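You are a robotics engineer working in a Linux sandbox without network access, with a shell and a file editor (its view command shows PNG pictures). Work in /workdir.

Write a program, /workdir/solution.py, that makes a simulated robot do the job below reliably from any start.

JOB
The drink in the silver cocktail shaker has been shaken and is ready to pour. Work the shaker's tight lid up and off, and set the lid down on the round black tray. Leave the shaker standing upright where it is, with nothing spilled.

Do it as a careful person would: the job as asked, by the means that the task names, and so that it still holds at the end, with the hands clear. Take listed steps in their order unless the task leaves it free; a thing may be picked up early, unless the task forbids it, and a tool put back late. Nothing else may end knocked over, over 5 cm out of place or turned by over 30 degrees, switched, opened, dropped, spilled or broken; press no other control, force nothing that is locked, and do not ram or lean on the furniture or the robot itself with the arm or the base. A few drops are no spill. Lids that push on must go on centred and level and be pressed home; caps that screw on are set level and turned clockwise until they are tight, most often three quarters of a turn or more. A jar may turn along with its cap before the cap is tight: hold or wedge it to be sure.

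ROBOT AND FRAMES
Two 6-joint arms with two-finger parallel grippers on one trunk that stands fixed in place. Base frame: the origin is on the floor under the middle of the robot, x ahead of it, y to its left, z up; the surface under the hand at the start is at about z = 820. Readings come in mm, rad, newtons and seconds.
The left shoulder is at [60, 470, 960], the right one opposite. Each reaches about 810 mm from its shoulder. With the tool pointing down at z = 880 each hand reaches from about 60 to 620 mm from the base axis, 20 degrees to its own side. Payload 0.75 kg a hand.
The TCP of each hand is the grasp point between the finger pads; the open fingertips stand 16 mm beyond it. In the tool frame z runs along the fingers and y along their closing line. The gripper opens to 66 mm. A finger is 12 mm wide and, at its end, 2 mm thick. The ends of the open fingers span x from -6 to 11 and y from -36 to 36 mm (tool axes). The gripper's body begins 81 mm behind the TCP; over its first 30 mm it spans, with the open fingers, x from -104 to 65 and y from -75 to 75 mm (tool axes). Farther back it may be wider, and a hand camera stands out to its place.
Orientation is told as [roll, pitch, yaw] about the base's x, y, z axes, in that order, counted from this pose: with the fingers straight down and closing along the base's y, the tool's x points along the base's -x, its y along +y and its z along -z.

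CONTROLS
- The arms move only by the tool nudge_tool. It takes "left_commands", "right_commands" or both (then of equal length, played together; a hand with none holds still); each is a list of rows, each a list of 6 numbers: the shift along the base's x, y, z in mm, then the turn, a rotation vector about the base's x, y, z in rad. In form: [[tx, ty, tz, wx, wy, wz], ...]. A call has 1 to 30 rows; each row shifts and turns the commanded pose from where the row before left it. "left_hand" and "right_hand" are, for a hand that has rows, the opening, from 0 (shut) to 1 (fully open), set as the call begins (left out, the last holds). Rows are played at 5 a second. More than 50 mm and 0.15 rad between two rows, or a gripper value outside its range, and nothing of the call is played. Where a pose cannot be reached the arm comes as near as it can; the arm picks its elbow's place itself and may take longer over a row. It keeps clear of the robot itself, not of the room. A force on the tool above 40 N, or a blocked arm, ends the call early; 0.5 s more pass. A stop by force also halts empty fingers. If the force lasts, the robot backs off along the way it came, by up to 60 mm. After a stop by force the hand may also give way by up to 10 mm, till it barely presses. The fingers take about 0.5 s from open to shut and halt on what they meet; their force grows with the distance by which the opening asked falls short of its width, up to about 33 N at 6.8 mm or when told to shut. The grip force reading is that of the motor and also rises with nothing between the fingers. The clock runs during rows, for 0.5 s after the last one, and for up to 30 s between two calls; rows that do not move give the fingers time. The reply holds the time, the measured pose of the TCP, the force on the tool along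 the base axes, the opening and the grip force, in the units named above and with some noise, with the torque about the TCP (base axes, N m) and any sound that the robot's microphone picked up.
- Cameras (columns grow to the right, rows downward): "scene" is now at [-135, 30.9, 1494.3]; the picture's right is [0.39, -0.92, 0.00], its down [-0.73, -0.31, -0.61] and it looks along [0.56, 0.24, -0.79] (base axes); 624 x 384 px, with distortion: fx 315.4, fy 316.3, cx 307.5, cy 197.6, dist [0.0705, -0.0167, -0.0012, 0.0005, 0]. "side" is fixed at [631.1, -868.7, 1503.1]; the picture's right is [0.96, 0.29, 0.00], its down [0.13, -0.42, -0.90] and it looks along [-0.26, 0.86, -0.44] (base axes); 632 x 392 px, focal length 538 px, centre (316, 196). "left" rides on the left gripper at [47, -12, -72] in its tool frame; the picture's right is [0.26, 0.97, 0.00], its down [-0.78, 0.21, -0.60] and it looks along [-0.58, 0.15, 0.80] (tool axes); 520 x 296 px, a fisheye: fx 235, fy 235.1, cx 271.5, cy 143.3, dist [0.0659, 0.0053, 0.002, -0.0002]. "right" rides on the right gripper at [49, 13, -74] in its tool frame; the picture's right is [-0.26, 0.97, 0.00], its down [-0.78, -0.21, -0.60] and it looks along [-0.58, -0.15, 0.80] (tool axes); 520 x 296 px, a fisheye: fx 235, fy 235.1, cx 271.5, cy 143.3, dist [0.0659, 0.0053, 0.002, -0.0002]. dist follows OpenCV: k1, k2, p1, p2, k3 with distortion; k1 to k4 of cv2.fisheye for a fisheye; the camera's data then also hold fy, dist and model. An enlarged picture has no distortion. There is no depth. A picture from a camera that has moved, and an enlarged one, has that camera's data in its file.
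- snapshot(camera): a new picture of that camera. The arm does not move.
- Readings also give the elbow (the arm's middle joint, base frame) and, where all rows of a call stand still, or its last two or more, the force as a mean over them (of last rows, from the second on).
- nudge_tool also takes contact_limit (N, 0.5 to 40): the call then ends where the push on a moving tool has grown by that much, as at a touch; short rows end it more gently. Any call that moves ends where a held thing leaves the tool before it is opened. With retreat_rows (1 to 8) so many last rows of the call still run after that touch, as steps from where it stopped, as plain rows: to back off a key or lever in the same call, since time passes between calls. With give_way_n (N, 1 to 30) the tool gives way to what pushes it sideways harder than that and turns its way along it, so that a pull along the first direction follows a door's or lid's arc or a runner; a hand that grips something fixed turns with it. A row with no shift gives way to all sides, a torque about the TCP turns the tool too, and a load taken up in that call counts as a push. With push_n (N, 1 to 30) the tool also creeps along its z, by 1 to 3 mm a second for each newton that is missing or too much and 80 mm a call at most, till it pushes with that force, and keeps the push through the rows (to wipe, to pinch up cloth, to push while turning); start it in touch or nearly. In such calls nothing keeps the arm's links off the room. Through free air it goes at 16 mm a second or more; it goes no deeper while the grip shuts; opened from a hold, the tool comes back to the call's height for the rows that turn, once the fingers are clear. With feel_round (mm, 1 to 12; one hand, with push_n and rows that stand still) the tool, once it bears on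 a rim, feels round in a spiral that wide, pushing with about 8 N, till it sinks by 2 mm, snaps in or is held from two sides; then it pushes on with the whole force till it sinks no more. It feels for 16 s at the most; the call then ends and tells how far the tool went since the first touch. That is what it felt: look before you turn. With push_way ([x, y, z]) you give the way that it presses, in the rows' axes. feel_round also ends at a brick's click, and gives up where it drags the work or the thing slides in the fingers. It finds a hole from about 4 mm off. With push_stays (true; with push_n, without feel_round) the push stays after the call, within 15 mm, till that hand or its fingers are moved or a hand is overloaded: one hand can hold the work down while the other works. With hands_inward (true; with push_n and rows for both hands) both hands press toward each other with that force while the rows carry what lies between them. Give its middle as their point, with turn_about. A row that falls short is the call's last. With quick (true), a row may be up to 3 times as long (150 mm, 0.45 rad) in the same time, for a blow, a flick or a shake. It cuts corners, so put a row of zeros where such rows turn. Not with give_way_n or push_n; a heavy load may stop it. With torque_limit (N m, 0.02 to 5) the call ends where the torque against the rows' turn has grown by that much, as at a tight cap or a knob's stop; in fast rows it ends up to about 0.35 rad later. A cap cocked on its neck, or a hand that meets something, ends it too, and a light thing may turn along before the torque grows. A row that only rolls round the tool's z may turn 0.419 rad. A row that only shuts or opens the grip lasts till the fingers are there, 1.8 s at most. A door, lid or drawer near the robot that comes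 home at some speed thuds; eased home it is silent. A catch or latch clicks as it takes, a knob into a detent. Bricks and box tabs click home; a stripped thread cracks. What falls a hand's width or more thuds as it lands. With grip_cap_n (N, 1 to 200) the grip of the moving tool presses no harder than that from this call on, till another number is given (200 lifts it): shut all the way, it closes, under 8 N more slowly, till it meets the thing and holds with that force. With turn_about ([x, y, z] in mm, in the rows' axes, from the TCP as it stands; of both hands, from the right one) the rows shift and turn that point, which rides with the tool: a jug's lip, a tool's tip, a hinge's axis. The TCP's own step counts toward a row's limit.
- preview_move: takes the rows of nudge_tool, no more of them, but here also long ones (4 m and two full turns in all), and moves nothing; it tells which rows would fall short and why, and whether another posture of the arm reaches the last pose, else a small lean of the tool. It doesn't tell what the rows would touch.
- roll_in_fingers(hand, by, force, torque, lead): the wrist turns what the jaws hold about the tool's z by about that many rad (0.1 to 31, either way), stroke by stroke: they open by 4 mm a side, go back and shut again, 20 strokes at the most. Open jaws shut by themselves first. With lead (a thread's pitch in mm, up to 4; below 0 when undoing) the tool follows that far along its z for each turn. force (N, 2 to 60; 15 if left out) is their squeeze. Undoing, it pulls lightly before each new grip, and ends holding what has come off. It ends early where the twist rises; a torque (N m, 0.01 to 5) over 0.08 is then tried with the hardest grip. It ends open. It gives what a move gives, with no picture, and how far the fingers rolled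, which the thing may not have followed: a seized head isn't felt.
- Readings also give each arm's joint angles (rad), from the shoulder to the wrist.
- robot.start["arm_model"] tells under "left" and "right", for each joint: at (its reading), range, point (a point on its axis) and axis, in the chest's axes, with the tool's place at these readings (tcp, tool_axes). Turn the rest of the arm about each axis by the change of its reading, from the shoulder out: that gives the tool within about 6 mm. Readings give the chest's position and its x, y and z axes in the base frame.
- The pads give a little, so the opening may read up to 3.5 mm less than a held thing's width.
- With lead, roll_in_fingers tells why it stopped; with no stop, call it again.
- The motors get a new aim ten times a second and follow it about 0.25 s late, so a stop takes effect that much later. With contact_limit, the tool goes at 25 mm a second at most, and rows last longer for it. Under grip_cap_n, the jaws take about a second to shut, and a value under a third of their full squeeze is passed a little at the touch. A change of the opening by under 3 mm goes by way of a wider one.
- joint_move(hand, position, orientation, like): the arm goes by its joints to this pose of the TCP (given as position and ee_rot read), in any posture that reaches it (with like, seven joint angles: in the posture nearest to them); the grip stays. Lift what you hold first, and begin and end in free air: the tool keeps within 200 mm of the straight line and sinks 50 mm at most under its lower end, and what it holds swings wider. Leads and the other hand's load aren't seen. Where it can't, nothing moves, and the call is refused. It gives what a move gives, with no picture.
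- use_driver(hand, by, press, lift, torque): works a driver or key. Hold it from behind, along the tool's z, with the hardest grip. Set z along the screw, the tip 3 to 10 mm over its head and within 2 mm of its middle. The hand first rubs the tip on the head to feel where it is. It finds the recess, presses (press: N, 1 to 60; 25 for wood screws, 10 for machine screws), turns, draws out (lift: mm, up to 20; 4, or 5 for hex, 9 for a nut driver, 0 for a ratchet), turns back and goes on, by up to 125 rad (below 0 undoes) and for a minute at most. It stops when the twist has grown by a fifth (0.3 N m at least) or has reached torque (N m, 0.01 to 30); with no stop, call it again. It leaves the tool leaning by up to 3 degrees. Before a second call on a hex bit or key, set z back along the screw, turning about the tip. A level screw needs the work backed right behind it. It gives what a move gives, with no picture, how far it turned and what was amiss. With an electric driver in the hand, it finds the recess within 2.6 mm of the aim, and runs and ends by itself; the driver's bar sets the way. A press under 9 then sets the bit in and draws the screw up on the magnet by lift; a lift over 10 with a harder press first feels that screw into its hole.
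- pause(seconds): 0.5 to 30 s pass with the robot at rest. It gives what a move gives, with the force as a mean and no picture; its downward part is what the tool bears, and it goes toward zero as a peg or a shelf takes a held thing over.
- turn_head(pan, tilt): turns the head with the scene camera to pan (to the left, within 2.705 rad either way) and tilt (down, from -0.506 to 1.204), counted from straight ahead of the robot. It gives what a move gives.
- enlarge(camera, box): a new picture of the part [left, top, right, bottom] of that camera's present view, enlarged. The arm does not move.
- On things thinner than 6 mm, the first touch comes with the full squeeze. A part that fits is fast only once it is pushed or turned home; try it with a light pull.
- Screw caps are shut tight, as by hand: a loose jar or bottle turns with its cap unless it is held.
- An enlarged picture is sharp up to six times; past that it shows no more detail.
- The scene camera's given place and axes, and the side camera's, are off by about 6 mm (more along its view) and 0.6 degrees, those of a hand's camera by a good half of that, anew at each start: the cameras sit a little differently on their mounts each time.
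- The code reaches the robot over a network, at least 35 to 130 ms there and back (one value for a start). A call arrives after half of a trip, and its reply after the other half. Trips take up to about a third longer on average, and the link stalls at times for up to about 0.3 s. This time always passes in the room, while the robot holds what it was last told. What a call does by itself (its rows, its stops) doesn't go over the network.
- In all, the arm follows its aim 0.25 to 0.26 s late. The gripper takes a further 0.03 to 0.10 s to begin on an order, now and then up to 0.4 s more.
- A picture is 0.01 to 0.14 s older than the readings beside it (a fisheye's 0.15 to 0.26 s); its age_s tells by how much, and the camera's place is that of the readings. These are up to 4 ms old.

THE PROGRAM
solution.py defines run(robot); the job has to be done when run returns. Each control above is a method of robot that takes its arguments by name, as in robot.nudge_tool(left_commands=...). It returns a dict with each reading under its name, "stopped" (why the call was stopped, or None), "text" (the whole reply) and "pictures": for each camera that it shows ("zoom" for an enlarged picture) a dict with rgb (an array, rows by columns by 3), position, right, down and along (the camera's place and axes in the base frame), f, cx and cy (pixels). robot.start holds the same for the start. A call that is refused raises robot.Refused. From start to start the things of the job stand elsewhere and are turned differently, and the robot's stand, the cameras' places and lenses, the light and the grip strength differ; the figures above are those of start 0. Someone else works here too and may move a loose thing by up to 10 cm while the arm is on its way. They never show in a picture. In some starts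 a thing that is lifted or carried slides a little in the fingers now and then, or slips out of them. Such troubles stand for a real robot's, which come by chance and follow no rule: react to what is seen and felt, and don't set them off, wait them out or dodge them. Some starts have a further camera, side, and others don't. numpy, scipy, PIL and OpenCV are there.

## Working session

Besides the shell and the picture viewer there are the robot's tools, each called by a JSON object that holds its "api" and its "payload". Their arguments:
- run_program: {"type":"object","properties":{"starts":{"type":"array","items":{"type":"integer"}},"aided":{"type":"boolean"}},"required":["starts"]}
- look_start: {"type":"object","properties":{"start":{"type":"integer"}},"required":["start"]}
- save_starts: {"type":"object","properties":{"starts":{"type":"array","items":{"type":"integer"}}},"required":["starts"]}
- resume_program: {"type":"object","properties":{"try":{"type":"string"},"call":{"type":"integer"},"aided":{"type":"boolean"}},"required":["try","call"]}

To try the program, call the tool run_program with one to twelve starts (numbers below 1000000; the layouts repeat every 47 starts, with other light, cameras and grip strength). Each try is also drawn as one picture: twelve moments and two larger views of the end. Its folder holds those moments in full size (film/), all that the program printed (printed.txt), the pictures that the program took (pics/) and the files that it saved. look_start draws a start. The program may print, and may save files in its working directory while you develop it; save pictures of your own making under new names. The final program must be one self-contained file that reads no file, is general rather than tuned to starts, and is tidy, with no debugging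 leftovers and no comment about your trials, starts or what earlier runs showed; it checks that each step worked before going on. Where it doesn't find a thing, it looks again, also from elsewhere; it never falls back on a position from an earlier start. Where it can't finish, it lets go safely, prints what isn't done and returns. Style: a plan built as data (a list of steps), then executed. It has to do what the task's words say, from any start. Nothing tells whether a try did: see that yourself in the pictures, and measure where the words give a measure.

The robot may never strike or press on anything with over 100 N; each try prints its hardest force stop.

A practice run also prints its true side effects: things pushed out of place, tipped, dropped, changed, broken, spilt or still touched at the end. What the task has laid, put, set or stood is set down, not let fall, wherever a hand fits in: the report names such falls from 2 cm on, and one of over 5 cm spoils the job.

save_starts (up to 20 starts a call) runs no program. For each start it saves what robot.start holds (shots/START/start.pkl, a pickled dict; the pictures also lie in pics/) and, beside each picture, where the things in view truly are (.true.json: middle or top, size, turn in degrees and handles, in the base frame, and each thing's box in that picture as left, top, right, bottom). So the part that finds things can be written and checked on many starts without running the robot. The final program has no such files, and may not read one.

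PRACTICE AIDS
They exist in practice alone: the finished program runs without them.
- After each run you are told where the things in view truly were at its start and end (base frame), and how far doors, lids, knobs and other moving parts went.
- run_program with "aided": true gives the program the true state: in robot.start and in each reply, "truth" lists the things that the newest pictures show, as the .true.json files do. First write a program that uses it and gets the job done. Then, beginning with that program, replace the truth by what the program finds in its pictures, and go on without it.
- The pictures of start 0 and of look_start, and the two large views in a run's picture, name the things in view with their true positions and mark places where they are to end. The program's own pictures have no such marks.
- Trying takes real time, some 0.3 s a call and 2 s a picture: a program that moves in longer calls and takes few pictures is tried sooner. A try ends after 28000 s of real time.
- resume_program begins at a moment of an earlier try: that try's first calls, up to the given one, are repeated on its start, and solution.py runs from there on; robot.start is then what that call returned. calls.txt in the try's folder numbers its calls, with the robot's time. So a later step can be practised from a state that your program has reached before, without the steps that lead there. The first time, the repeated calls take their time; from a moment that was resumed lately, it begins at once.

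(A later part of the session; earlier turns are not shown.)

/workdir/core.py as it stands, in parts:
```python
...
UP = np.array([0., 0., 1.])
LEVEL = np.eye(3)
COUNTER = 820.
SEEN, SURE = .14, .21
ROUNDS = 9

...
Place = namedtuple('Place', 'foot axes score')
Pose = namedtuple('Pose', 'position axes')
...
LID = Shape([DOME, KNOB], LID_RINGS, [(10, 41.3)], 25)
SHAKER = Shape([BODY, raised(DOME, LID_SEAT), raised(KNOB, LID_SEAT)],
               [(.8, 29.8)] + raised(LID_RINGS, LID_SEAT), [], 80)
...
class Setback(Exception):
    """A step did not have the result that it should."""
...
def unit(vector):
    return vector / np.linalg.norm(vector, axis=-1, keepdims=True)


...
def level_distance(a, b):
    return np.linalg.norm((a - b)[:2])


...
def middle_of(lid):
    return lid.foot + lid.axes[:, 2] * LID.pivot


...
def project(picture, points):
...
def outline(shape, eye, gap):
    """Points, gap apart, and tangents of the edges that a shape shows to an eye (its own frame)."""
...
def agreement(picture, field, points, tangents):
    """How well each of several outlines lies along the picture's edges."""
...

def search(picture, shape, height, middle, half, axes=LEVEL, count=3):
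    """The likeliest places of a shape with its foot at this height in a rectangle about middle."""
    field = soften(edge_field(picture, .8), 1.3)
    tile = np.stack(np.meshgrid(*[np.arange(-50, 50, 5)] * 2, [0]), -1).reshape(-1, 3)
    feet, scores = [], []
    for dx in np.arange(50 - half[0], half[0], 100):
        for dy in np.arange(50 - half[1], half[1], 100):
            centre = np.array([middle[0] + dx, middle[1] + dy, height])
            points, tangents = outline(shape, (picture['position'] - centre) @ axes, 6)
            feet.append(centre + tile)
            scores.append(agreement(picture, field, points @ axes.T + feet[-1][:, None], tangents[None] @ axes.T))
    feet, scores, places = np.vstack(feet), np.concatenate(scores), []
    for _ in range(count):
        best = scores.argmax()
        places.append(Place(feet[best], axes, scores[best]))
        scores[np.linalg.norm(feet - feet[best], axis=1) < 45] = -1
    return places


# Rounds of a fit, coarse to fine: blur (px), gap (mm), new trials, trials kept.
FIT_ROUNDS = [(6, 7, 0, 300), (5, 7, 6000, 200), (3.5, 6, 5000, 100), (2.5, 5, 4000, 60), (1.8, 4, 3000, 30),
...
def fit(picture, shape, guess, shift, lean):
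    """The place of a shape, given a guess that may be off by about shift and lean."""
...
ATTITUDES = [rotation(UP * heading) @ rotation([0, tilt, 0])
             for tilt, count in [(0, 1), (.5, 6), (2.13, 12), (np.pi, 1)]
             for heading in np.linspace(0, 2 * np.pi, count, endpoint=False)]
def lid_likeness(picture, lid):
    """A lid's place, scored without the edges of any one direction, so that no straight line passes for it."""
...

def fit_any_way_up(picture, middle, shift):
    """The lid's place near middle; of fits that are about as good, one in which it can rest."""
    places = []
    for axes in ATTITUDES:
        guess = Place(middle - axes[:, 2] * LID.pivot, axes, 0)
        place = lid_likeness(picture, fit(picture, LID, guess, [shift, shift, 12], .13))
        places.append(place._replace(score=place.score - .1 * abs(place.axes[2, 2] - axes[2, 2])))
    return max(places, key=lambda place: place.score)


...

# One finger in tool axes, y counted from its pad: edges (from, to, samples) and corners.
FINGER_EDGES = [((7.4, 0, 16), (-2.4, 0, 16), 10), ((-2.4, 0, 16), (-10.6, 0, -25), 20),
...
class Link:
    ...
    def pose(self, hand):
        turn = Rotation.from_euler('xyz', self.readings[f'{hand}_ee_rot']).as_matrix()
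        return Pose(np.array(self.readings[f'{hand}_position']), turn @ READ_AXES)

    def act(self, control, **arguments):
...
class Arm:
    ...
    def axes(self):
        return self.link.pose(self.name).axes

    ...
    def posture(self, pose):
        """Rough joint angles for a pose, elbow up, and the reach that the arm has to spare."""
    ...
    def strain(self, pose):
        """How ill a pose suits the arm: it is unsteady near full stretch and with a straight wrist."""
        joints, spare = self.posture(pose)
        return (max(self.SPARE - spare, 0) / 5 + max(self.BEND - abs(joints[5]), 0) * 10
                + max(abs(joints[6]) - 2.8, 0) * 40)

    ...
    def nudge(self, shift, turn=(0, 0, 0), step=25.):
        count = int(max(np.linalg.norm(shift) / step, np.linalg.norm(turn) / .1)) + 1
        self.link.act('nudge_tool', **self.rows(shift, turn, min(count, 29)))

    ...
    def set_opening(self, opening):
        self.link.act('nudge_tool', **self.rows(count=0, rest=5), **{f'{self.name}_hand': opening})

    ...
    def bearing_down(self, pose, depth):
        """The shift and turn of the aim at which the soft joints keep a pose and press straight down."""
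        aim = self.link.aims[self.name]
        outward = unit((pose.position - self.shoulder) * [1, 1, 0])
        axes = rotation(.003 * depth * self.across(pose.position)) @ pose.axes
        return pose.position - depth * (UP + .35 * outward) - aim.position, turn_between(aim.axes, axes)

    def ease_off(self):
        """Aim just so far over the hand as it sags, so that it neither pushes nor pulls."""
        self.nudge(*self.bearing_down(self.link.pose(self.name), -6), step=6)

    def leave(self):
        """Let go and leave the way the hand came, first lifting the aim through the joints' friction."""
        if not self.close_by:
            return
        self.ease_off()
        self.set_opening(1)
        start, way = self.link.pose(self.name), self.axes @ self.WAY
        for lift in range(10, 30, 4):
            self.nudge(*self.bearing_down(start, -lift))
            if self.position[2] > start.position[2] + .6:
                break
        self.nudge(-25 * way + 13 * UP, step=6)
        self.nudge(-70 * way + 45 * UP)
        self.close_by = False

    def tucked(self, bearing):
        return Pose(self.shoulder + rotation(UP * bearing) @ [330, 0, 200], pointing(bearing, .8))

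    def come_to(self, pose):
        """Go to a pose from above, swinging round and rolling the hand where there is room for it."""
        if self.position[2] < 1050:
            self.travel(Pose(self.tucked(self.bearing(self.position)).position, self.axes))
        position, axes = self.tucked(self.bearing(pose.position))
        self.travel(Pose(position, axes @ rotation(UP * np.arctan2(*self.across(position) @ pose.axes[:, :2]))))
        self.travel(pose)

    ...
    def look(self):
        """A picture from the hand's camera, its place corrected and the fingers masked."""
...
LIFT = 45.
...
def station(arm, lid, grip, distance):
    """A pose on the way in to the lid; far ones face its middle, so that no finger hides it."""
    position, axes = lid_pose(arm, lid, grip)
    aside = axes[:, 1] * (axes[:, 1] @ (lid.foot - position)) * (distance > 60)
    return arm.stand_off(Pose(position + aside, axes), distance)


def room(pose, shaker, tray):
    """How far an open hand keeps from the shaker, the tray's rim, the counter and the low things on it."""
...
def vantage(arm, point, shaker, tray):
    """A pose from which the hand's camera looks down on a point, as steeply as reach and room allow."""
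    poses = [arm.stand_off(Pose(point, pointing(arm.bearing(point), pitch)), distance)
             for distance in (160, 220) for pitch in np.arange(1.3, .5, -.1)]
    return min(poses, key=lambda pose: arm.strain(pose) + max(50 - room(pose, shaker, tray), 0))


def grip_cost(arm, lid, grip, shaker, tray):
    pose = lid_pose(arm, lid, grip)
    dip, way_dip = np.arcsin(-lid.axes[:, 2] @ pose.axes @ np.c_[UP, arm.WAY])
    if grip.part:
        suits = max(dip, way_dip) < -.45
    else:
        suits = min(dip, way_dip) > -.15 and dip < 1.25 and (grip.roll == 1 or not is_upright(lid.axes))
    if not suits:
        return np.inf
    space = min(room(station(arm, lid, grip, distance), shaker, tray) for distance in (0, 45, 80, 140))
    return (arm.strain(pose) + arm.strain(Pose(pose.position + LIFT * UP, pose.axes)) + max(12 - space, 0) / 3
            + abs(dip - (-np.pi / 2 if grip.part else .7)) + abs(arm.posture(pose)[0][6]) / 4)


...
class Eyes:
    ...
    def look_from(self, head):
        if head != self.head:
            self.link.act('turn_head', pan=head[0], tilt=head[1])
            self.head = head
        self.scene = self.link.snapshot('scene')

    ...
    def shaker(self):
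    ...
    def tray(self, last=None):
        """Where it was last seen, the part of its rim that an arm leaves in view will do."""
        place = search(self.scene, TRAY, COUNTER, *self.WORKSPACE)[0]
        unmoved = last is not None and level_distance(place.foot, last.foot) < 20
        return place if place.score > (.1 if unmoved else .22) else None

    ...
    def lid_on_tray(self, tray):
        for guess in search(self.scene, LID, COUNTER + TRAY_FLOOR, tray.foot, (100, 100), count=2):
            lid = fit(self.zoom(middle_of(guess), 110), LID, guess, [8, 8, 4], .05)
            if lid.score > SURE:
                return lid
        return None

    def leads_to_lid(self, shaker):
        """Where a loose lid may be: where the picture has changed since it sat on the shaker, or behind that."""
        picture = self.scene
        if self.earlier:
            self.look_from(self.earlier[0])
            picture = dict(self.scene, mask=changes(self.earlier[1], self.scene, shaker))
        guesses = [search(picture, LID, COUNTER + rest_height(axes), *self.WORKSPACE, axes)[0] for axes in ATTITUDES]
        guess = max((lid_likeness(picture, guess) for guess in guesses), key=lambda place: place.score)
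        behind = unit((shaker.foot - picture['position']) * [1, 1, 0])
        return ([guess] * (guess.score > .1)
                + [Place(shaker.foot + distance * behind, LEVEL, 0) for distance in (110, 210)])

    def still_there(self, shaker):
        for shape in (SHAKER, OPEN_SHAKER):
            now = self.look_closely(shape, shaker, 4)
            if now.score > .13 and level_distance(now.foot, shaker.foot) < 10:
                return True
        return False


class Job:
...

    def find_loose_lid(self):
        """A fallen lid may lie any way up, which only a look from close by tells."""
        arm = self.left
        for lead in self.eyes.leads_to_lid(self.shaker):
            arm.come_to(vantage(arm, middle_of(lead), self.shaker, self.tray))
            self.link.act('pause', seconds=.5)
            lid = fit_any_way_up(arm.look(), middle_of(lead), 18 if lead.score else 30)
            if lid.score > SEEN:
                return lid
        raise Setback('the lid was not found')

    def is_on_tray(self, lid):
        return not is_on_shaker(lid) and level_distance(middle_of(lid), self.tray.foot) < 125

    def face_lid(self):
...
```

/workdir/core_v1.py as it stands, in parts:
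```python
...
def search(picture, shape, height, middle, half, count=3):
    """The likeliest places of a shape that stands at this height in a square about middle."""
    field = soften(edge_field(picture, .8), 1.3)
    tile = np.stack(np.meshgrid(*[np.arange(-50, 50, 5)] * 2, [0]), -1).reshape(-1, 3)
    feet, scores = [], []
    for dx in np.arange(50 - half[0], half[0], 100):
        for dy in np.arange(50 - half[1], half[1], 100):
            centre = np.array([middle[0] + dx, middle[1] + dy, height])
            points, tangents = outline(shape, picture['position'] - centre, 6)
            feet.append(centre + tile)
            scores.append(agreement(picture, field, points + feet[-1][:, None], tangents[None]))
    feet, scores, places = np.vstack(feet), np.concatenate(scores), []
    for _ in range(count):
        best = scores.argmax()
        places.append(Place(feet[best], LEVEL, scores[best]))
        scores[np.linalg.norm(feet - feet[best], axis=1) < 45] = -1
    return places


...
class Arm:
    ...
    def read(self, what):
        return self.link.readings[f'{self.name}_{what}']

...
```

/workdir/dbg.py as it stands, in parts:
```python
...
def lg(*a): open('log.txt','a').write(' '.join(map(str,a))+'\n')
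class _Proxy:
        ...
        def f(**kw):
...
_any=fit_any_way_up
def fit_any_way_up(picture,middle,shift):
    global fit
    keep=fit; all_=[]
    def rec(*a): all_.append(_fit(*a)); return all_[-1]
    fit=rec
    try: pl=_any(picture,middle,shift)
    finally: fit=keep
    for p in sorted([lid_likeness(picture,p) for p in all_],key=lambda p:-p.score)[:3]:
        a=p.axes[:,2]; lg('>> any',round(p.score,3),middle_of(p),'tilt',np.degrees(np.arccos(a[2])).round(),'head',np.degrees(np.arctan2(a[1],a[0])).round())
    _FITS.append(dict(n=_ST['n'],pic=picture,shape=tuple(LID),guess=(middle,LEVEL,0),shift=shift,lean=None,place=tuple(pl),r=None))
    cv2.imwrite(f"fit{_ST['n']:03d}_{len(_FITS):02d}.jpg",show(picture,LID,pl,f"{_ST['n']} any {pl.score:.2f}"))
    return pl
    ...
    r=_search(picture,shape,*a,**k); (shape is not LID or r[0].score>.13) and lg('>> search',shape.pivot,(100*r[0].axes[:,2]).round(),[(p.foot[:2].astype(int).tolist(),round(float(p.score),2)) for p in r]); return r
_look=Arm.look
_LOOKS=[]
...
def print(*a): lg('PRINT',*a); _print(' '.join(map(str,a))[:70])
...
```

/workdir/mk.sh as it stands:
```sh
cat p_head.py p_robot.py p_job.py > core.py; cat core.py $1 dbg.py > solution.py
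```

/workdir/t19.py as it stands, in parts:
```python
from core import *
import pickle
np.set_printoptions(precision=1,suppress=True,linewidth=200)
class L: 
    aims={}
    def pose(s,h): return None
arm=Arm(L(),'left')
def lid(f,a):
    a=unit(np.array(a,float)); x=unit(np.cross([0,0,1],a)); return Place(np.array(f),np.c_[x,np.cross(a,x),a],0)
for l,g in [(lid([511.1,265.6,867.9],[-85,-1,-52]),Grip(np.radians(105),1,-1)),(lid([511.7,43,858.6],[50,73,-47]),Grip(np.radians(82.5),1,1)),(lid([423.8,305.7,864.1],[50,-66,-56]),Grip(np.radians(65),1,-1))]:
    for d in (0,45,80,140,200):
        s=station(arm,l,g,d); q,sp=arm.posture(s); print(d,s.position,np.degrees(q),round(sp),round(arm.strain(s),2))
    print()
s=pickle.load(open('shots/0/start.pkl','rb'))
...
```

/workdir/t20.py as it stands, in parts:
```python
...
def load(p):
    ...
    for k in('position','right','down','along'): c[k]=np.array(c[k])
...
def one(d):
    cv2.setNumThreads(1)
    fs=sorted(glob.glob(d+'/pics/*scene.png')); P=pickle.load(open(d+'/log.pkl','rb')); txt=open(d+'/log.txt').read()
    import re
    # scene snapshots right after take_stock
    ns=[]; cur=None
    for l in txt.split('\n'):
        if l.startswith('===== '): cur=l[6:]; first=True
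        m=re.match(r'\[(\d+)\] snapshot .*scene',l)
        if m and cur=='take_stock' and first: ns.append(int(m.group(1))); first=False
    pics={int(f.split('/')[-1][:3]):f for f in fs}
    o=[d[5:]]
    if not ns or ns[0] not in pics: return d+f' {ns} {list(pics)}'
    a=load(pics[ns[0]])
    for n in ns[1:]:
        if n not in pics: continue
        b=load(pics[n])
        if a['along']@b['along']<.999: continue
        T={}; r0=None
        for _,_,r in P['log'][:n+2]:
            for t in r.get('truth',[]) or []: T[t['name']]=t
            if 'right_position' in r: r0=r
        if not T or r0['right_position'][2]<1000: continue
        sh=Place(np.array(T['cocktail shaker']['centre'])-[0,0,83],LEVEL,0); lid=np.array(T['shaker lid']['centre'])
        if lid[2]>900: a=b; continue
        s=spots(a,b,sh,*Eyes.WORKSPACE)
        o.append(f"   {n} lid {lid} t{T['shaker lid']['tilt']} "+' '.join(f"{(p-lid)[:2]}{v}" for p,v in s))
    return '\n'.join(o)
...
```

```bash
cd /workdir && cat runs/025_start12/pics/090_scene.json; echo; ls runs/025_start12/pics | head -30; head -12 runs/025_start12/calls.txt
```

```text
{"position": [-127.5, 20.2, 1499.4], "right": [0.2463, -0.9692, 0.0], "down": [-0.7286, -0.1851, -0.6594], "along": [0.6391, 0.1624, -0.7518], "f": 318.7, "cx": 307.5, "cy": 197.6, "fy": 319.5, "dist": [0.0705, -0.0167, -0.0012, 0.0005, 0], "model": "radial", "age_s": 0.037}
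000_left.json
000_left.png
000_right.json
000_right.png
000_scene.json
000_scene.png
000_side.json
000_side.png
005_scene.json
005_scene.png
006_scene.json
006_scene.png
007_zoom.json
007_zoom.png
008_zoom.json
008_zoom.png
013_zoom.json
013_zoom.png
017_zoom.json
017_zoom.png
021_zoom.json
021_zoom.png
023_zoom.json
023_zoom.png
024_zoom.json
024_zoom.png
037_zoom.json
037_zoom.png
040_zoom.json
040_zoom.png
1 2.0 s joint_move
2 3.9 s joint_move
3 5.1 s turn_head
4 5.1 s snapshot
5 6.9 s snapshot
6 9.5 s enlarge
7 11.3 s enlarge
8 15.9 s joint_move
9 17.2 s joint_move
10 19.1 s joint_move
11 19.2 s enlarge
12 22.0 s joint_move
```

```bash
cd /workdir && python - <<'E'
s=open('t20.py').read()
s=s.replace("""    pics={int(f.split('/')[-1][:3]):f for f in fs}
""","""    calls=[int(m.group(1)) for l in txt.split('\\n') for m in [re.match(r'\\[(\\d+)\\] (snapshot .*scene|turn_head)',l)] if m]
    if len(calls)!=len(fs)-1: return d+f' mismatch {len(calls)} {len(fs)}'
    pics=dict(zip(calls,fs[1:]))
""")
open('t20.py','w').write(s)
E
python t20.py 'runs/025_*' 'runs/024_*' 'runs/018_*' 'runs/017_*' 'runs/023_*'
```

```text
runs/017_start12 mismatch 4 4
runs/017_start13 mismatch 4 4
runs/017_start20 mismatch 4 4
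runs/017_start23 mismatch 3 3
runs/017_start27 mismatch 4 4
runs/017_start28 mismatch 4 4
runs/017_start8 mismatch 4 4
runs/017_start9 mismatch 4 4
runs/018_start10 mismatch 26 26
runs/018_start14 mismatch 27 27
runs/018_start23 mismatch 26 26
runs/018_start7 mismatch 26 26
runs/023_start16 mismatch 6 6
runs/023_start17 mismatch 6 6
runs/023_start18 mismatch 6 6
runs/023_start24 mismatch 6 6
runs/023_start25 mismatch 6 6
runs/023_start26 mismatch 6 6
runs/024_start0 mismatch 6 6
runs/024_start1 mismatch 6 6
runs/024_start17 mismatch 6 6
runs/024_start18 mismatch 8 8
runs/024_start2 mismatch 6 6
runs/024_start26 mismatch 6 6
runs/024_start3 mismatch 6 6
runs/024_start4 mismatch 21 17
runs/025_start12 mismatch 11 11
runs/025_start13 mismatch 11 11
runs/025_start20 mismatch 23 23
runs/025_start27 mismatch 23 23
runs/025_start4 mismatch 26 26
runs/025_start5 mismatch 7 7
runs/025_start6 mismatch 11 11
runs/025_start8 mismatch 11 11
```

```bash
cd /workdir && sed -i 's/(snapshot .\*scene|turn_head)/(snapshot .*scene)/' t20.py && python t20.py 'runs/025_*' 'runs/024_*' 'runs/018_*' 'runs/023_*'
```

```text
018_start10
   79 lid [422. 114. 849.] t122 [-27. -14.]0.66 [ 83. -14.]0.05 [-112.   56.]0.04
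   100 lid [422. 114. 849.] t122 [-27. -14.]0.66 [ 83. -14.]0.06 [-112.   56.]0.04
   121 lid [422. 114. 849.] t122 [-27. -14.]0.66 [ 83. -14.]0.06 [-112.   56.]0.04
   153 lid [422. 114. 849.] t122 [-27. -14.]0.66 [ 83. -14.]0.06 [-112.   56.]0.04
   175 lid [422. 114. 849.] t122 [-27. -14.]0.66 [ 83. -14.]0.05 [-112.   56.]0.04
   198 lid [422. 114. 849.] t122 [-27. -14.]0.66 [ 83. -14.]0.06 [-112.   56.]0.04
   221 lid [422. 114. 849.] t122 [-27. -14.]0.66 [ 83. -14.]0.06 [-112.   56.]0.04
018_start14
   84 lid [478.  93. 849.] t121 [-68.  32.]0.09 [-173.   -3.]0.0 [42. 37.]0.0
   92 lid [478.  93. 849.] t121 [-68.  32.]0.09 [-173.   -3.]0.0 [42. 37.]0.0
   100 lid [478.  93. 849.] t121 [-68.  32.]0.09 [-173.   -3.]0.0 [42. 37.]0.0
   141 lid [478.  93. 849.] t121 [-68.  32.]0.09 [-173.   -3.]0.0 [42. 37.]0.0
   150 lid [478.  93. 849.] t121 [-68.  32.]0.09 [-173.   -3.]0.0 [42. 37.]0.0
   158 lid [478.  93. 849.] t121 [-68.  32.]0.09 [-173.   -3.]0.0 [42. 37.]0.0
   166 lid [478.  93. 849.] t121 [-68.  32.]0.09 [-173.   -3.]0.0 [42. 37.]0.0
018_start23
   78 lid [586.  52. 849.] t121 [-6.  8.]0.82 [104.   8.]0.13 [-91. -62.]0.13
   101 lid [586.  52. 849.] t121 [-6.  8.]0.83 [104.   8.]0.13 [-91. -62.]0.13
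   123 lid [586.  52. 849.] t121 [-6.  8.]0.83 [104.   8.]0.13 [-91. -62.]0.13
   146 lid [586.  52. 849.] t121 [-6.  8.]0.83 [104.   8.]0.13 [-91. -62.]0.13
   167 lid [586.  52. 849.] t121 [-6.  8.]0.82 [104.   8.]0.13 [-91. -62.]0.12
   193 lid [586.  52. 849.] t121 [-6.  8.]0.83 [104.   8.]0.13 [-91. -62.]0.13
   217 lid [586.  52. 849.] t121 [-6.  8.]0.83 [104.   8.]0.13 [-91. -62.]0.13
018_start7
   74 lid [557. 121. 865.] t25 [-12. -26.]0.52 [93.  9.]0.07 [-122.  -21.]0.05
   82 lid [557. 121. 865.] t25 [-12. -26.]0.52 [93.  9.]0.07 [-122.  -21.]0.05
   93 lid [557. 121. 865.] t25 [-12. -26.]0.52 [93.  9.]0.07 [-122.  -21.]0.05
   101 lid [557. 121. 865.] t25 [-12. -26.]0.52 [93.  9.]0.07 [-122.  -21.]0.05
   109 lid [557. 121. 865.] t25 [-12. -26.]0.52 [93.  9.]0.06 [-122.  -21.]0.05
   117 lid [557. 121. 865.] t25 [-12. -26.]0.52 [93.  9.]0.07 [-122.  -21.]0.05
   128 lid [557. 121. 865.] t25 [-12. -26.]0.52 [93.  9.]0.07 [-122.  -21.]0.05
023_start16
   92 lid [482. 382. 852.] t0 [-22. -17.]0.38 [63. 53.]0.07 [-107.   53.]0.02
023_start17
   91 lid [460. 464. 852.] t0 [-15. -24.]0.3 [70. 46.]0.05 [-100.  -94.]0.02
023_start18
   82 lid [396. 376. 852.] t0 [-36. -26.]0.37 [49. 44.]0.04 [-106.   59.]0.02
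023_start24
   93 lid [522. 282. 852.] t0 [-32. -17.]0.37 [73. 18.]0.08 [-12.  93.]0.02
023_start25
   90 lid [558. 350. 852.] t0 [-13. -25.]0.39 [72. 45.]0.04 [-98.  45.]0.01
023_start26
   88 lid [550. 293. 852.] t0 [-25. -28.]0.38 [80.  7.]0.06 [-110.   42.]0.02
024_start0
   87 lid [439. 269. 852.] t0 [-29. -24.]0.39 [76. 11.]0.05 [-99.  61.]0.02
024_start1
   85 lid [509. 353. 852.] t0 [-39. -28.]0.28 [-44.  82.]0.01 [ 71. -33.]0.01
024_start17
   85 lid [460. 465. 852.] t0 [-10. -25.]0.32 [75. 45.]0.04 [-120.  -25.]0.02
024_start18
   115 lid [391. 378. 852.] t0 [-36. -23.]0.41 [69. 12.]0.03 [-106.   62.]0.02
024_start2
   82 lid [609. 372. 852.] t0 [ 6. -2.]0.3 [91. 68.]0.03 [-64. -87.]0.02
024_start26
   82 lid [549. 292. 852.] t0 [-39. -32.]0.35 [61. 18.]0.06 [-39.  78.]0.02
024_start3
   92 lid [663. 328. 852.] t0 [-33. -23.]0.33 [57. 42.]0.1 [-143.  -18.]0.02
024_start4
   147 lid [453. 364. 852.] t0 [-38. -24.]0.34 [ 47. -94.]0.01 [-123.   46.]0.01
   162 lid [453. 364. 852.] t0 [-38. -24.]0.32 [-123.   46.]0.01 [  32. -109.]0.01
   188 lid [459. 362. 852.] t0 [-39. -27.]0.32 [46. 43.]0.02 [-84. 138.]0.02
   214 lid [471. 364. 852.] t0 [-31. -24.]0.36 [-166.  -19.]0.31 [174.  -4.]0.29
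025_start12
   73 lid [606. 146. 848.] t180 [  4. -21.]0.51 [109.  14.]0.14 [-106.  -31.]0.13
   135 lid [604. 315. 852.] t180 [ 11. -10.]0.76 [-94. -45.]0.11 [96. 60.]0.1
025_start13
   68 lid [406.  54. 848.] t118 [-16.  11.]0.7 [-86. -74.]0.05 [89. 46.]0.04
   131 lid [668. 215. 853.] t122 [-43. -35.]0.25 [-78.  70.]0.02 [ 67. -30.]0.01
025_start20
   69 lid [436. 289. 853.] t120 [14. 21.]0.49 [99. 91.]0.04 [-71. -49.]0.02
   109 lid [484. 266. 853.] t121 [21. 19.]0.42 [-89.  14.]0.04 [106.  89.]0.02
   124 lid [484. 266. 853.] t121 [21. 19.]0.43 [-89.  14.]0.04 [ 91. 104.]0.02
   139 lid [484. 266. 853.] t121 [21. 19.]0.42 [-89.  14.]0.04 [ 91. 104.]0.02
   154 lid [484. 266. 853.] t121 [21. 19.]0.43 [-89.  14.]0.03 [ 91. 104.]0.02
   210 lid [522. 404. 853.] t121 [48. 41.]0.43 [-37. -29.]0.21 [ 68. -69.]0.03
025_start27
   76 lid [528.  60. 849.] t121 [-23.   0.]0.78 [87. -5.]0.11 [-133.    5.]0.1
   91 lid [528.  60. 849.] t121 [-23.   0.]0.78 [87. -5.]0.11 [-133.    5.]0.11
   106 lid [528.  60. 849.] t121 [-23.   0.]0.78 [87. -5.]0.11 [-133.    5.]0.11
   121 lid [528.  60. 849.] t121 [-23.   0.]0.78 [87. -5.]0.11 [-133.    5.]0.11
   136 lid [528.  60. 849.] t121 [-23.   0.]0.78 [87. -5.]0.11 [-133.    5.]0.11
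   194 lid [547. 420. 853.] t121 [-27.   5.]0.37 [73. 55.]0.14 [-97. -80.]0.04
025_start4
   72 lid [411. 117. 849.] t121 [-16.   3.]0.6 [94.  3.]0.08 [-121.  -32.]0.06
   85 lid [411. 117. 849.] t121 [-16.   3.]0.6 [94.  3.]0.08 [-121.  -32.]0.06
   98 lid [411. 117. 849.] t121 [-16.   3.]0.6 [94.  3.]0.08 [-121.  -32.]0.06
   159 lid [466. 396. 853.] t121 [-21. -21.]0.42 [49. 64.]0.15 [ 89. -41.]0.02
   182 lid [466. 396. 853.] t121 [-21. -21.]0.41 [49. 64.]0.15 [ 89. -41.]0.02
   220 lid [466. 396. 853.] t121 [-16. -21.]0.42 [54. 64.]0.14 [-126.  -21.]0.02
   252 lid [466. 396. 853.] t121 [-16. -21.]0.42 [54. 64.]0.14 [-126.  -21.]0.02
025_start5
   124 lid [527. 279. 852.] t0 [-27.  -9.]0.43 [78. 26.]0.05 [-137.   -9.]0.02
025_start6
   68 lid [453. 236. 848.] t180 [ -3. -16.]0.71 [-113.  -26.]0.12 [32. 89.]0.09
   130 lid [486. 408. 852.] t180 [ -6. -13.]0.68 [79. 57.]0.05 [-111.   22.]0.05
025_start8
   77 lid [459. 286. 848.] t180 [1. 9.]0.46 [-89. -56.]0.13 [71. 94.]0.03
   137 lid [517. 442. 852.] t180 [ 3. -7.]0.66 [-102.  -42.]0.06 [113. -12.]0.04
```

```bash
cd /workdir && cat > t21.py <<'E'
import cv2,numpy as np,sys,glob,pickle,time
from core import *
from multiprocessing import Pool
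np.set_printoptions(precision=0,suppress=True,linewidth=200)
def one(a):
    d,i=a; cv2.setNumThreads(1)
    P=pickle.load(open(d+'/log.pkl','rb')); f=P['fits'][i]; ref=Place(*f['place'])
    T={}
    for _,_,r in P['log'][:f['n']+1]:
        for t in r.get('truth',[]) or []: T[t['name']]=t
    lid=np.array(T['shaker lid']['centre']); o=f"{d[5:]} {f['n']} ref {ref.score:.2f} d{middle_of(ref)-lid} t{T['shaker lid']['tilt']} |"
    rng=np.random.default_rng(i)
    for k in range(2):
        an=rng.uniform(0,6.3); lead=np.r_[lid[:2]+45*np.array([np.cos(an),np.sin(an)]),850]
        t=time.time(); p=fit_any_way_up(f['pic'],lead,28)
        o+=f" {p.score:.2f} {middle_of(p)-lid} t{np.degrees(np.arccos(p.axes[2,2])):.0f} ({time.time()-t:.0f}s)"
    return o
jobs=[]
for d in sorted(sum([glob.glob(a) for a in sys.argv[1:]],[])):
    P=pickle.load(open(d+'/log.pkl','rb')); seen=[]
    for i,f in enumerate(P['fits']):
        if f['lean'] is None:
            g=f['guess'][0]
            if all(np.linalg.norm(g-s)>30 for s in seen): seen.append(g); jobs.append((d,i))
for o in Pool(2).imap(one,jobs): print(o,flush=True)
E
python t21.py 'runs/025_*'
```

```text
025_start12 83 ref 0.23 d[4. 5. 2.] t180 | 0.23 [5. 5. 2.] t177 (24s) 0.23 [5. 5. 2.] t177 (19s)
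025_start12 145 ref 0.21 d[ 6.  2. -2.] t180 | 0.20 [ 7.  2. -2.] t178 (19s) 0.21 [ 6.  2. -2.] t176 (21s)
025_start13 78 ref 0.34 d[-5.  2.  1.] t118 | 0.34 [-5.  2.  1.] t119 (18s) 0.34 [-5.  2.  1.] t119 (20s)
025_start13 141 ref 0.24 d[-6.  4.  5.] t122 | 0.24 [-6.  4.  5.] t126 (18s) 0.24 [-6.  4.  5.] t125 (21s)
025_start20 79 ref 0.27 d[ 0.  0. -3.] t120 | 0.27 [ 0.  0. -3.] t124 (21s) 0.27 [ 1.  0. -3.] t124 (29s)
025_start20 119 ref 0.19 d[ 6. -1.  2.] t121 | 0.19 [ 6. -1.  2.] t121 (24s) 0.19 [ 6. -1.  2.] t121 (28s)
025_start20 220 ref 0.16 d[6. 1. 3.] t121 | 0.16 [6. 1. 3.] t121 (29s) 0.16 [6. 1. 3.] t122 (28s)
025_start27 86 ref 0.23 d[-4.  1. -2.] t121 | 0.23 [-4.  1. -2.] t118 (29s) 0.23 [-4.  1. -2.] t118 (28s)
025_start27 204 ref 0.15 d[ 4. -3. -7.] t121 | 0.15 [ 4. -3. -7.] t119 (28s) 0.15 [ 3. -3. -7.] t119 (26s)
025_start4 82 ref 0.28 d[-0.  5.  0.] t121 | 0.28 [-1.  5.  0.] t119 (28s) 0.28 [-1.  5.  0.] t119 (24s)
025_start4 169 ref 0.11 d[51.  8. 14.] t121 | 0.11 [44.  5. 19.] t22 (21s) 0.11 [44.  5. 19.] t22 (24s)
025_start4 174 ref 0.09 d[  42. -384.  -21.] t121 | 0.01 [  25. -109.  -10.] t125 (22s) 0.01 [  25. -109.   -7.] t124 (26s)
025_start4 179 ref 0.13 d[ 147. -288.  -41.] t121 | 0.00 [-34.  29.  -3.] t0 (27s) 0.00 [-37. -26.  -3.] t0 (22s)
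025_start6 78 ref 0.31 d[ 2.  3. -0.] t180 | 0.31 [ 3.  3. -1.] t179 (26s) 0.31 [ 3.  3. -1.] t179 (21s)
025_start6 140 ref 0.20 d[-3.  2.  2.] t180 | 0.21 [-3.  2.  1.] t178 (19s) 0.21 [-2.  2.  1.] t178 (19s)
025_start8 87 ref 0.25 d[-1. 10.  0.] t180 | 0.25 [-1. 10.  0.] t177 (18s) 0.25 [-1. 10.  0.] t178 (19s)
025_start8 147 ref 0.17 d[-5.  3.  2.] t180 | 0.19 [-1.  4.  1.] t179 (20s) 0.17 [-5.  3.  2.] t175 (19s)
```

```bash
cd /workdir && cp core.py core_v3.py && python - <<'E'
def sub(fn,a,b):
    s=open(fn).read(); assert s.count(a)==1,(fn,a,s.count(a)); open(fn,'w').write(s.replace(a,b))
def between(fn,a,b,new):
    s=open(fn).read(); i=s.index(a); j=s.index(b,i); open(fn,'w').write(s[:i]+new+s[j:])
H,R,J='p_head.py','p_robot.py','p_job.py'
sub(H,"ROUNDS = 9","ROUNDS = 12")
sub(H,"def search(picture, shape, height, middle, half, axes=LEVEL, count=3):\n    \"\"\"The likeliest places of a shape with its foot",
      "def peaks(points, scores, apart):\n    \"\"\"The three best of many scored points, each some way from the others.\"\"\"\n    scores, places = scores.copy(), []\n    for _ in range(3):\n        best = scores.argmax()\n        places.append(Place(points[best], LEVEL, scores[best]))\n        scores[np.linalg.norm(points - points[best], axis=1) < apart] = -1\n    return places\n\n\ndef search(picture, shape, height, middle, half):\n    \"\"\"The likeliest places of an upright shape with its foot")
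between(H,"            points, tangents = outline(shape, (picture['position'] - centre) @ axes, 6)","# Rounds of a fit","""            points, tangents = outline(shape, picture['position'] - centre, 6)
            feet.append(centre + tile)
            scores.append(agreement(picture, field, points + feet[-1][:, None], tangents[None]))
    return peaks(np.vstack(feet), np.concatenate(scores), 45)


""")
between(H,"def fit_any_way_up","# One finger in tool axes",'''def fit_any_way_up(picture, middle):
    """The lid's place near middle; of fits that are about as good, one in which it can rest."""
    places = []
    for axes in ATTITUDES:
        guess = Place(middle - axes[:, 2] * LID.pivot, axes, 0)
        place = lid_likeness(picture, fit(picture, LID, guess, [28, 28, 12], .13))
        places.append(place._replace(score=place.score - .1 * abs(place.axes[2, 2] - axes[2, 2])))
    return max(places, key=lambda place: place.score)


def changed_spots(earlier, picture, shaker, middle, half):
    """Lid-sized spots on the counter, the shaker aside, where two pictures differ by more than a slight shift."""
    then, now = (cv2.GaussianBlur(np.sqrt(np.float32(p['rgb']) + 8), (0, 0), 1) for p in (earlier, picture))
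    near = np.ones((5, 5))
    excess = np.maximum(now - cv2.dilate(then, near), cv2.erode(then, near) - now).max(2)
    changed = cv2.morphologyEx(np.float32(excess > .5), cv2.MORPH_OPEN, np.ones((3, 3)))
    points = outline(SHAKER, picture['position'] - shaker.foot, 6)[0] * [1.3, 1.3, 1.03] + shaker.foot
    cv2.fillConvexPoly(changed, cv2.convexHull(np.int32(project(picture, points))), 0)
    x, y = np.meshgrid(*[np.arange(at - by, at + by, 5) for at, by in zip(middle, half)])
    grid = np.dstack([x, y, np.full(x.shape, COUNTER + 30)])
    share = cv2.GaussianBlur(cv2.remap(changed, project(picture, grid), None, cv2.INTER_LINEAR), (0, 0), 7)
    return [spot.foot for spot in peaks(grid.reshape(-1, 3), share.ravel(), 110) if spot.score > .17]


''')
between(R,"    def leave(self):","    def tucked",'''    def leave(self):
        """Let go and leave the way the hand came, the aim lifted through the joints' friction."""
        if not self.close_by:
            return
        self.ease_off()
        self.set_opening(1)
        way = self.axes @ self.WAY
        self.nudge(*self.bearing_down(self.link.pose(self.name), -12))
        self.nudge(-25 * way + 22 * UP, step=6)
        self.nudge(-70 * way + 35 * UP)
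        self.close_by = False

''')
sub(J,"""    space = min(room(station(arm, lid, grip, distance), shaker, tray) for distance in (0, 45, 80, 140))
    return (arm.strain(pose) + arm.strain(Pose(pose.position + LIFT * UP, pose.axes)) + max(12 - space, 0) / 3
            + abs(dip - (-np.pi / 2 if grip.part else .7)) + abs(arm.posture(pose)[0][6]) / 4)
""","""    stations = [station(arm, lid, grip, distance) for distance in (0, 45, 80, 140, 200)]
    space = min(room(each, shaker, tray) for each in stations)
    spare = min(arm.posture(each)[1] for each in stations[1:])
    return (arm.strain(pose) + arm.strain(Pose(pose.position + LIFT * UP, pose.axes))
            + max(12 - space, 0) / 3 + max(5 - spare, 0)
            + abs(dip - (-np.pi / 2 if grip.part else .7)) + abs(arm.posture(pose)[0][6]) / 4)
""")
sub(J,"tray.foot, (100, 100), count=2):","tray.foot, (100, 100))[:2]:")
between(J,"    def leads_to_lid","    def still_there",'''    def leads_to_lid(self, shaker):
        """Where a loose lid may be: where the picture has changed since it sat on the shaker, or behind that."""
        spots = []
        if self.earlier:
            self.look_from(self.earlier[0])
            spots = changed_spots(self.earlier[1], self.scene, shaker, *self.WORKSPACE)
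        behind = unit((shaker.foot - self.scene['position']) * [1, 1, 0])
        return spots, [shaker.foot + distance * behind + 30 * UP for distance in (110, 210)]

''')
between(J,"    def find_loose_lid","    def is_on_tray",'''    def find_loose_lid(self):
        """A fallen lid may lie any way up, which only a look from close by tells; it shows faintly on the tray."""
        spots, blind_spots = self.eyes.leads_to_lid(self.shaker)
        if spots and level_distance(spots[0], self.tray.foot) < 80:
            return Place(spots[0] - LID.pivot * UP, LEVEL, 0)
        for lead in spots + blind_spots:
            self.left.come_to(vantage(self.left, lead, self.shaker, self.tray))
            self.link.act('pause', seconds=.5)
            lid = fit_any_way_up(self.left.look(), lead)
            if lid.score > (.1 if self.is_on_tray(lid) else .175):
                return lid
        raise Setback('the lid was not found')

''')
sub(J,"self.tray.foot) < 125","self.tray.foot) < 135")
s=open('dbg.py').read()
s=s.replace("def fit_any_way_up(picture,middle,shift):","def fit_any_way_up(picture,middle,shift=28):").replace("_any(picture,middle,shift)","_any(picture,middle)")
s=s.replace("_look=Arm.look","_cs=changed_spots\ndef changed_spots(*a):\n    r=_cs(*a); lg('>> spots',r); return r\n_look=Arm.look")
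open('dbg.py','w').write(s)
E
sh mk.sh x1.py && python -c "import solution" && python t19.py | head -3
```

```text
0 [508.9 307.8 877.2] [  19.9   40.1    0.    65.     0.    89.9 -154.8] 66 0.0
45 [537.3 306.2 912.1] [  18.9   45.7    0.    48.     0.   101.2 -155.7] 31 0.0
80 [562.8 262.3 934.4] [  22.4   63.1    0.    11.2    0.   120.7 -152.3] -13 6.57
```

{"api": "run_program", "payload": {"starts": [4,14,20,27,10,23], "aided": true}}

```text
start 4: the program ran to its end; ended at 316 s after 177 calls; force stops 0; side effects: none; picture: runs/027_start4/film.png
truly, at the start (base frame, mm): cocktail shaker middle [383.0, 34.0, 903.0], turned -86.0 degrees; round tray middle [479.0, 368.0, 832.0], turned 168.0 degrees; shaker lid middle [383.0, 34.0, 1005.0], turned -86.0 degrees; shot glass middle [635.0, 113.0, 850.0], turned -90.0 degrees; shot glass middle [635.0, 33.0, 850.0], turned -90.0 degrees
truly, at the end (base frame, mm): cocktail shaker middle [393.0, 38.0, 903.0], turned -96.0 degrees; round tray middle [479.0, 368.0, 832.0], turned 168.0 degrees; shaker lid middle [491.0, 335.0, 853.0], turned -17.0 degrees; sugar glass middle [430.0, 653.0, 855.0], turned -90.0 degrees; bar spoon middle [605.0, -440.0, 824.0], turned -88.0 degrees; teaspoon middle [575.0, 653.0, 827.0], turned -10.0 degrees; muddler middle [665.0, -420.0, 834.0], turned -93.0 degrees; jigger middle [630.0, -685.0, 864.0], turned -90.0 degrees
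truly, parts that move: right glass cupboard door turns from 0 (shut) to 108 (open) degrees: 0 at the start, 0 to 0 on the way, 0 at the end; left glass cupboard door turns from 0 (shut) to 108 (open) degrees: 0 at the start, 0 to 0 on the way, 0 at the end
Could not clear the shaker: practice drop at 112
Could not grip the lid: the lid is not in the fingers
Done: the lid rests on the tray and the shaker stands open.

start 14: the program ran to its end; ended at 124 s after 80 calls; force stops 0; side effects: none; picture: runs/027_start14/film.png
truly, at the start (base frame, mm): cocktail shaker middle [383.0, 58.0, 903.0], turned 8.0 degrees; round tray middle [573.0, 359.0, 832.0], turned -12.0 degrees; shaker lid middle [383.0, 58.0, 1005.0], turned 8.0 degrees; cocktail cherry middle [629.0, -84.0, 833.0], turned -40.0 degrees; cocktail cherry middle [629.0, -152.0, 833.0], turned 60.0 degrees; shot glass middle [635.0, 21.0, 850.0], turned -90.0 degrees
truly, at the end (base frame, mm): cocktail shaker middle [390.0, 60.0, 903.0], turned 5.0 degrees; round tray middle [573.0, 359.0, 832.0], turned -12.0 degrees; shaker lid middle [545.0, 239.0, 853.0], turned 93.0 degrees; shot glass middle [635.0, 101.0, 850.0], turned -90.0 degrees; shot glass middle [635.0, 21.0, 850.0], turned -90.0 degrees; sugar glass middle [430.0, 641.0, 855.0], turned -90.0 degrees; bar spoon middle [605.0, -440.0, 824.0], turned -88.0 degrees; teaspoon middle [575.0, 641.0, 827.0], turned -10.0 degrees; muddler middle [665.0, -420.0, 834.0], turned -93.0 degrees; cocktail cherry middle [661.0, -50.0, 833.0], turned -90.0 degrees; cocktail cherry middle [629.0, -84.0, 833.0], turned -40.0 degrees; jigger middle [630.0, -685.0, 864.0], turned -90.0 degrees
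truly, parts that move: right glass cupboard door turns from 0 (shut) to 108 (open) degrees: 0 at the start, 0 to 0 on the way, 0 at the end
Could not clear the shaker: practice drop at 132
Done: the lid rests on the tray and the shaker stands open.

start 20: the program ran to its end; ended at 228 s after 138 calls; force stops 0; side effects: none; picture: runs/027_start20/film.png
truly, at the start (base frame, mm): cocktail shaker middle [436.0, 136.0, 903.0], turned 141.0 degrees; round tray middle [513.0, 399.0, 832.0], turned 180.0 degrees; shaker lid middle [436.0, 136.0, 1005.0], turned 141.0 degrees; shot glass middle [635.0, 149.0, 850.0], turned -90.0 degrees; cocktail cherry middle [629.0, -134.0, 833.0], turned -40.0 degrees; shot glass middle [635.0, 69.0, 850.0], turned -90.0 degrees; sugar glass middle [430.0, 689.0, 855.0], turned -90.0 degrees
truly, at the end (base frame, mm): cocktail shaker middle [439.0, 138.0, 903.0], turned 138.0 degrees; round tray middle [512.0, 397.0, 832.0], turned 180.0 degrees; shaker lid middle [597.0, 425.0, 853.0], turned 92.0 degrees; sugar glass middle [430.0, 689.0, 855.0], turned -90.0 degrees; bar spoon middle [605.0, -490.0, 824.0], turned -88.0 degrees; muddler middle [665.0, -470.0, 834.0], turned -93.0 degrees; teaspoon middle [575.0, 689.0, 827.0], turned -10.0 degrees
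truly, parts that move: left glass cupboard door turns from 0 (shut) to 108 (open) degrees: 0 at the start, 0 to 0 on the way, 0 at the end
Could not clear the shaker: practice drop at 39
Could not set the lid down: stopped in row 3 (left hand): the held thi
Done: the lid rests on the tray and the shaker stands open.

start 27: the program ran to its end; ended at 218 s after 125 calls; force stops 0; side effects: none; picture: runs/027_start27/film.png
truly, at the start (base frame, mm): cocktail shaker middle [575.0, -29.0, 903.0], turned 11.0 degrees; round tray middle [536.0, 383.0, 832.0], turned -91.0 degrees; shaker lid middle [575.0, -29.0, 1005.0], turned 11.0 degrees
truly, at the end (base frame, mm): cocktail shaker middle [577.0, -29.0, 903.0], turned 11.0 degrees; round tray middle [536.0, 383.0, 832.0], turned -91.0 degrees; shaker lid middle [530.0, 391.0, 852.0], turned 5.0 degrees; sugar glass middle [480.0, 682.0, 855.0], turned -90.0 degrees; bar spoon middle [655.0, -490.0, 824.0], turned -88.0 degrees
truly, parts that move: right glass cupboard door turns from 0 (shut) to 108 (open) degrees: 0 at the start, 0 to 0 on the way, 0 at the end; left glass cupboard door turns from 0 (shut) to 108 (open) degrees: 0 at the start, 0 to 0 on the way, 0 at the end
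Could not clear the shaker: practice drop at 125
Done: the lid rests on the tray and the shaker stands open.

start 10: the program ran to its end; ended at 184 s after 122 calls; force stops 0; side effects: none; picture: runs/027_start10/film.png
truly, at the start (base frame, mm): cocktail shaker middle [430.0, -6.0, 903.0], turned 110.0 degrees; round tray middle [505.0, 295.0, 832.0], turned 174.0 degrees; shaker lid middle [430.0, -6.0, 1005.0], turned 110.0 degrees
truly, at the end (base frame, mm): cocktail shaker middle [438.0, -7.0, 903.0], turned 102.0 degrees; round tray middle [505.0, 295.0, 832.0], turned 174.0 degrees; shaker lid middle [419.0, 200.0, 853.0], turned -90.0 degrees; sugar glass middle [430.0, 589.0, 855.0], turned -90.0 degrees; bar spoon middle [605.0, -490.0, 824.0], turned -88.0 degrees; shot glass middle [635.0, 49.0, 850.0], turned -90.0 degrees; muddler middle [665.0, -470.0, 834.0], turned -93.0 degrees; teaspoon middle [575.0, 589.0, 827.0], turned -10.0 degrees; shot glass middle [635.0, -31.0, 850.0], turned -90.0 degrees
truly, parts that move: right glass cupboard door turns from 0 (shut) to 108 (open) degrees: 0 at the start, 0 to 0 on the way, 0 at the end
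Could not work the lid off: stopped in row 3 (left hand): the held thi
Could not clear the shaker: practice drop at 101
Done: the lid rests on the tray and the shaker stands open.

start 23: the program ran to its end; ended at 227 s after 133 calls; force stops 0; side effects: none; picture: runs/027_start23/film.png
truly, at the start (base frame, mm): cocktail shaker middle [559.0, -79.0, 903.0], turned 129.0 degrees; round tray middle [585.0, 322.0, 832.0], turned -96.0 degrees; shaker lid middle [559.0, -79.0, 1005.0], turned 129.0 degrees; cocktail cherry middle [679.0, -202.0, 833.0], turned 60.0 degrees; cocktail cherry middle [679.0, -134.0, 833.0], turned -40.0 degrees; garnish dish middle [695.0, -170.0, 835.0], turned -88.0 degrees; cocktail cherry middle [711.0, -236.0, 833.0], turned 110.0 degrees; cocktail cherry middle [711.0, -168.0, 833.0], turned 10.0 degrees
truly, at the end (base frame, mm): cocktail shaker middle [564.0, -80.0, 903.0], turned 124.0 degrees; round tray middle [585.0, 322.0, 832.0], turned -96.0 degrees; sugar glass middle [480.0, 620.0, 855.0], turned -90.0 degrees; shaker lid middle [598.0, 332.0, 852.0], turned 155.0 degrees; bar spoon middle [655.0, -490.0, 824.0], turned -88.0 degrees; teaspoon middle [625.0, 620.0, 827.0], turned -10.0 degrees
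truly, parts that move: right glass cupboard door turns from 0 (shut) to 108 (open) degrees: 0 at the start, 0 to 0 on the way, 0 at the end
Could not clear the shaker: practice drop at 115
Done: the lid rests on the tray and the shaker stands open.
```

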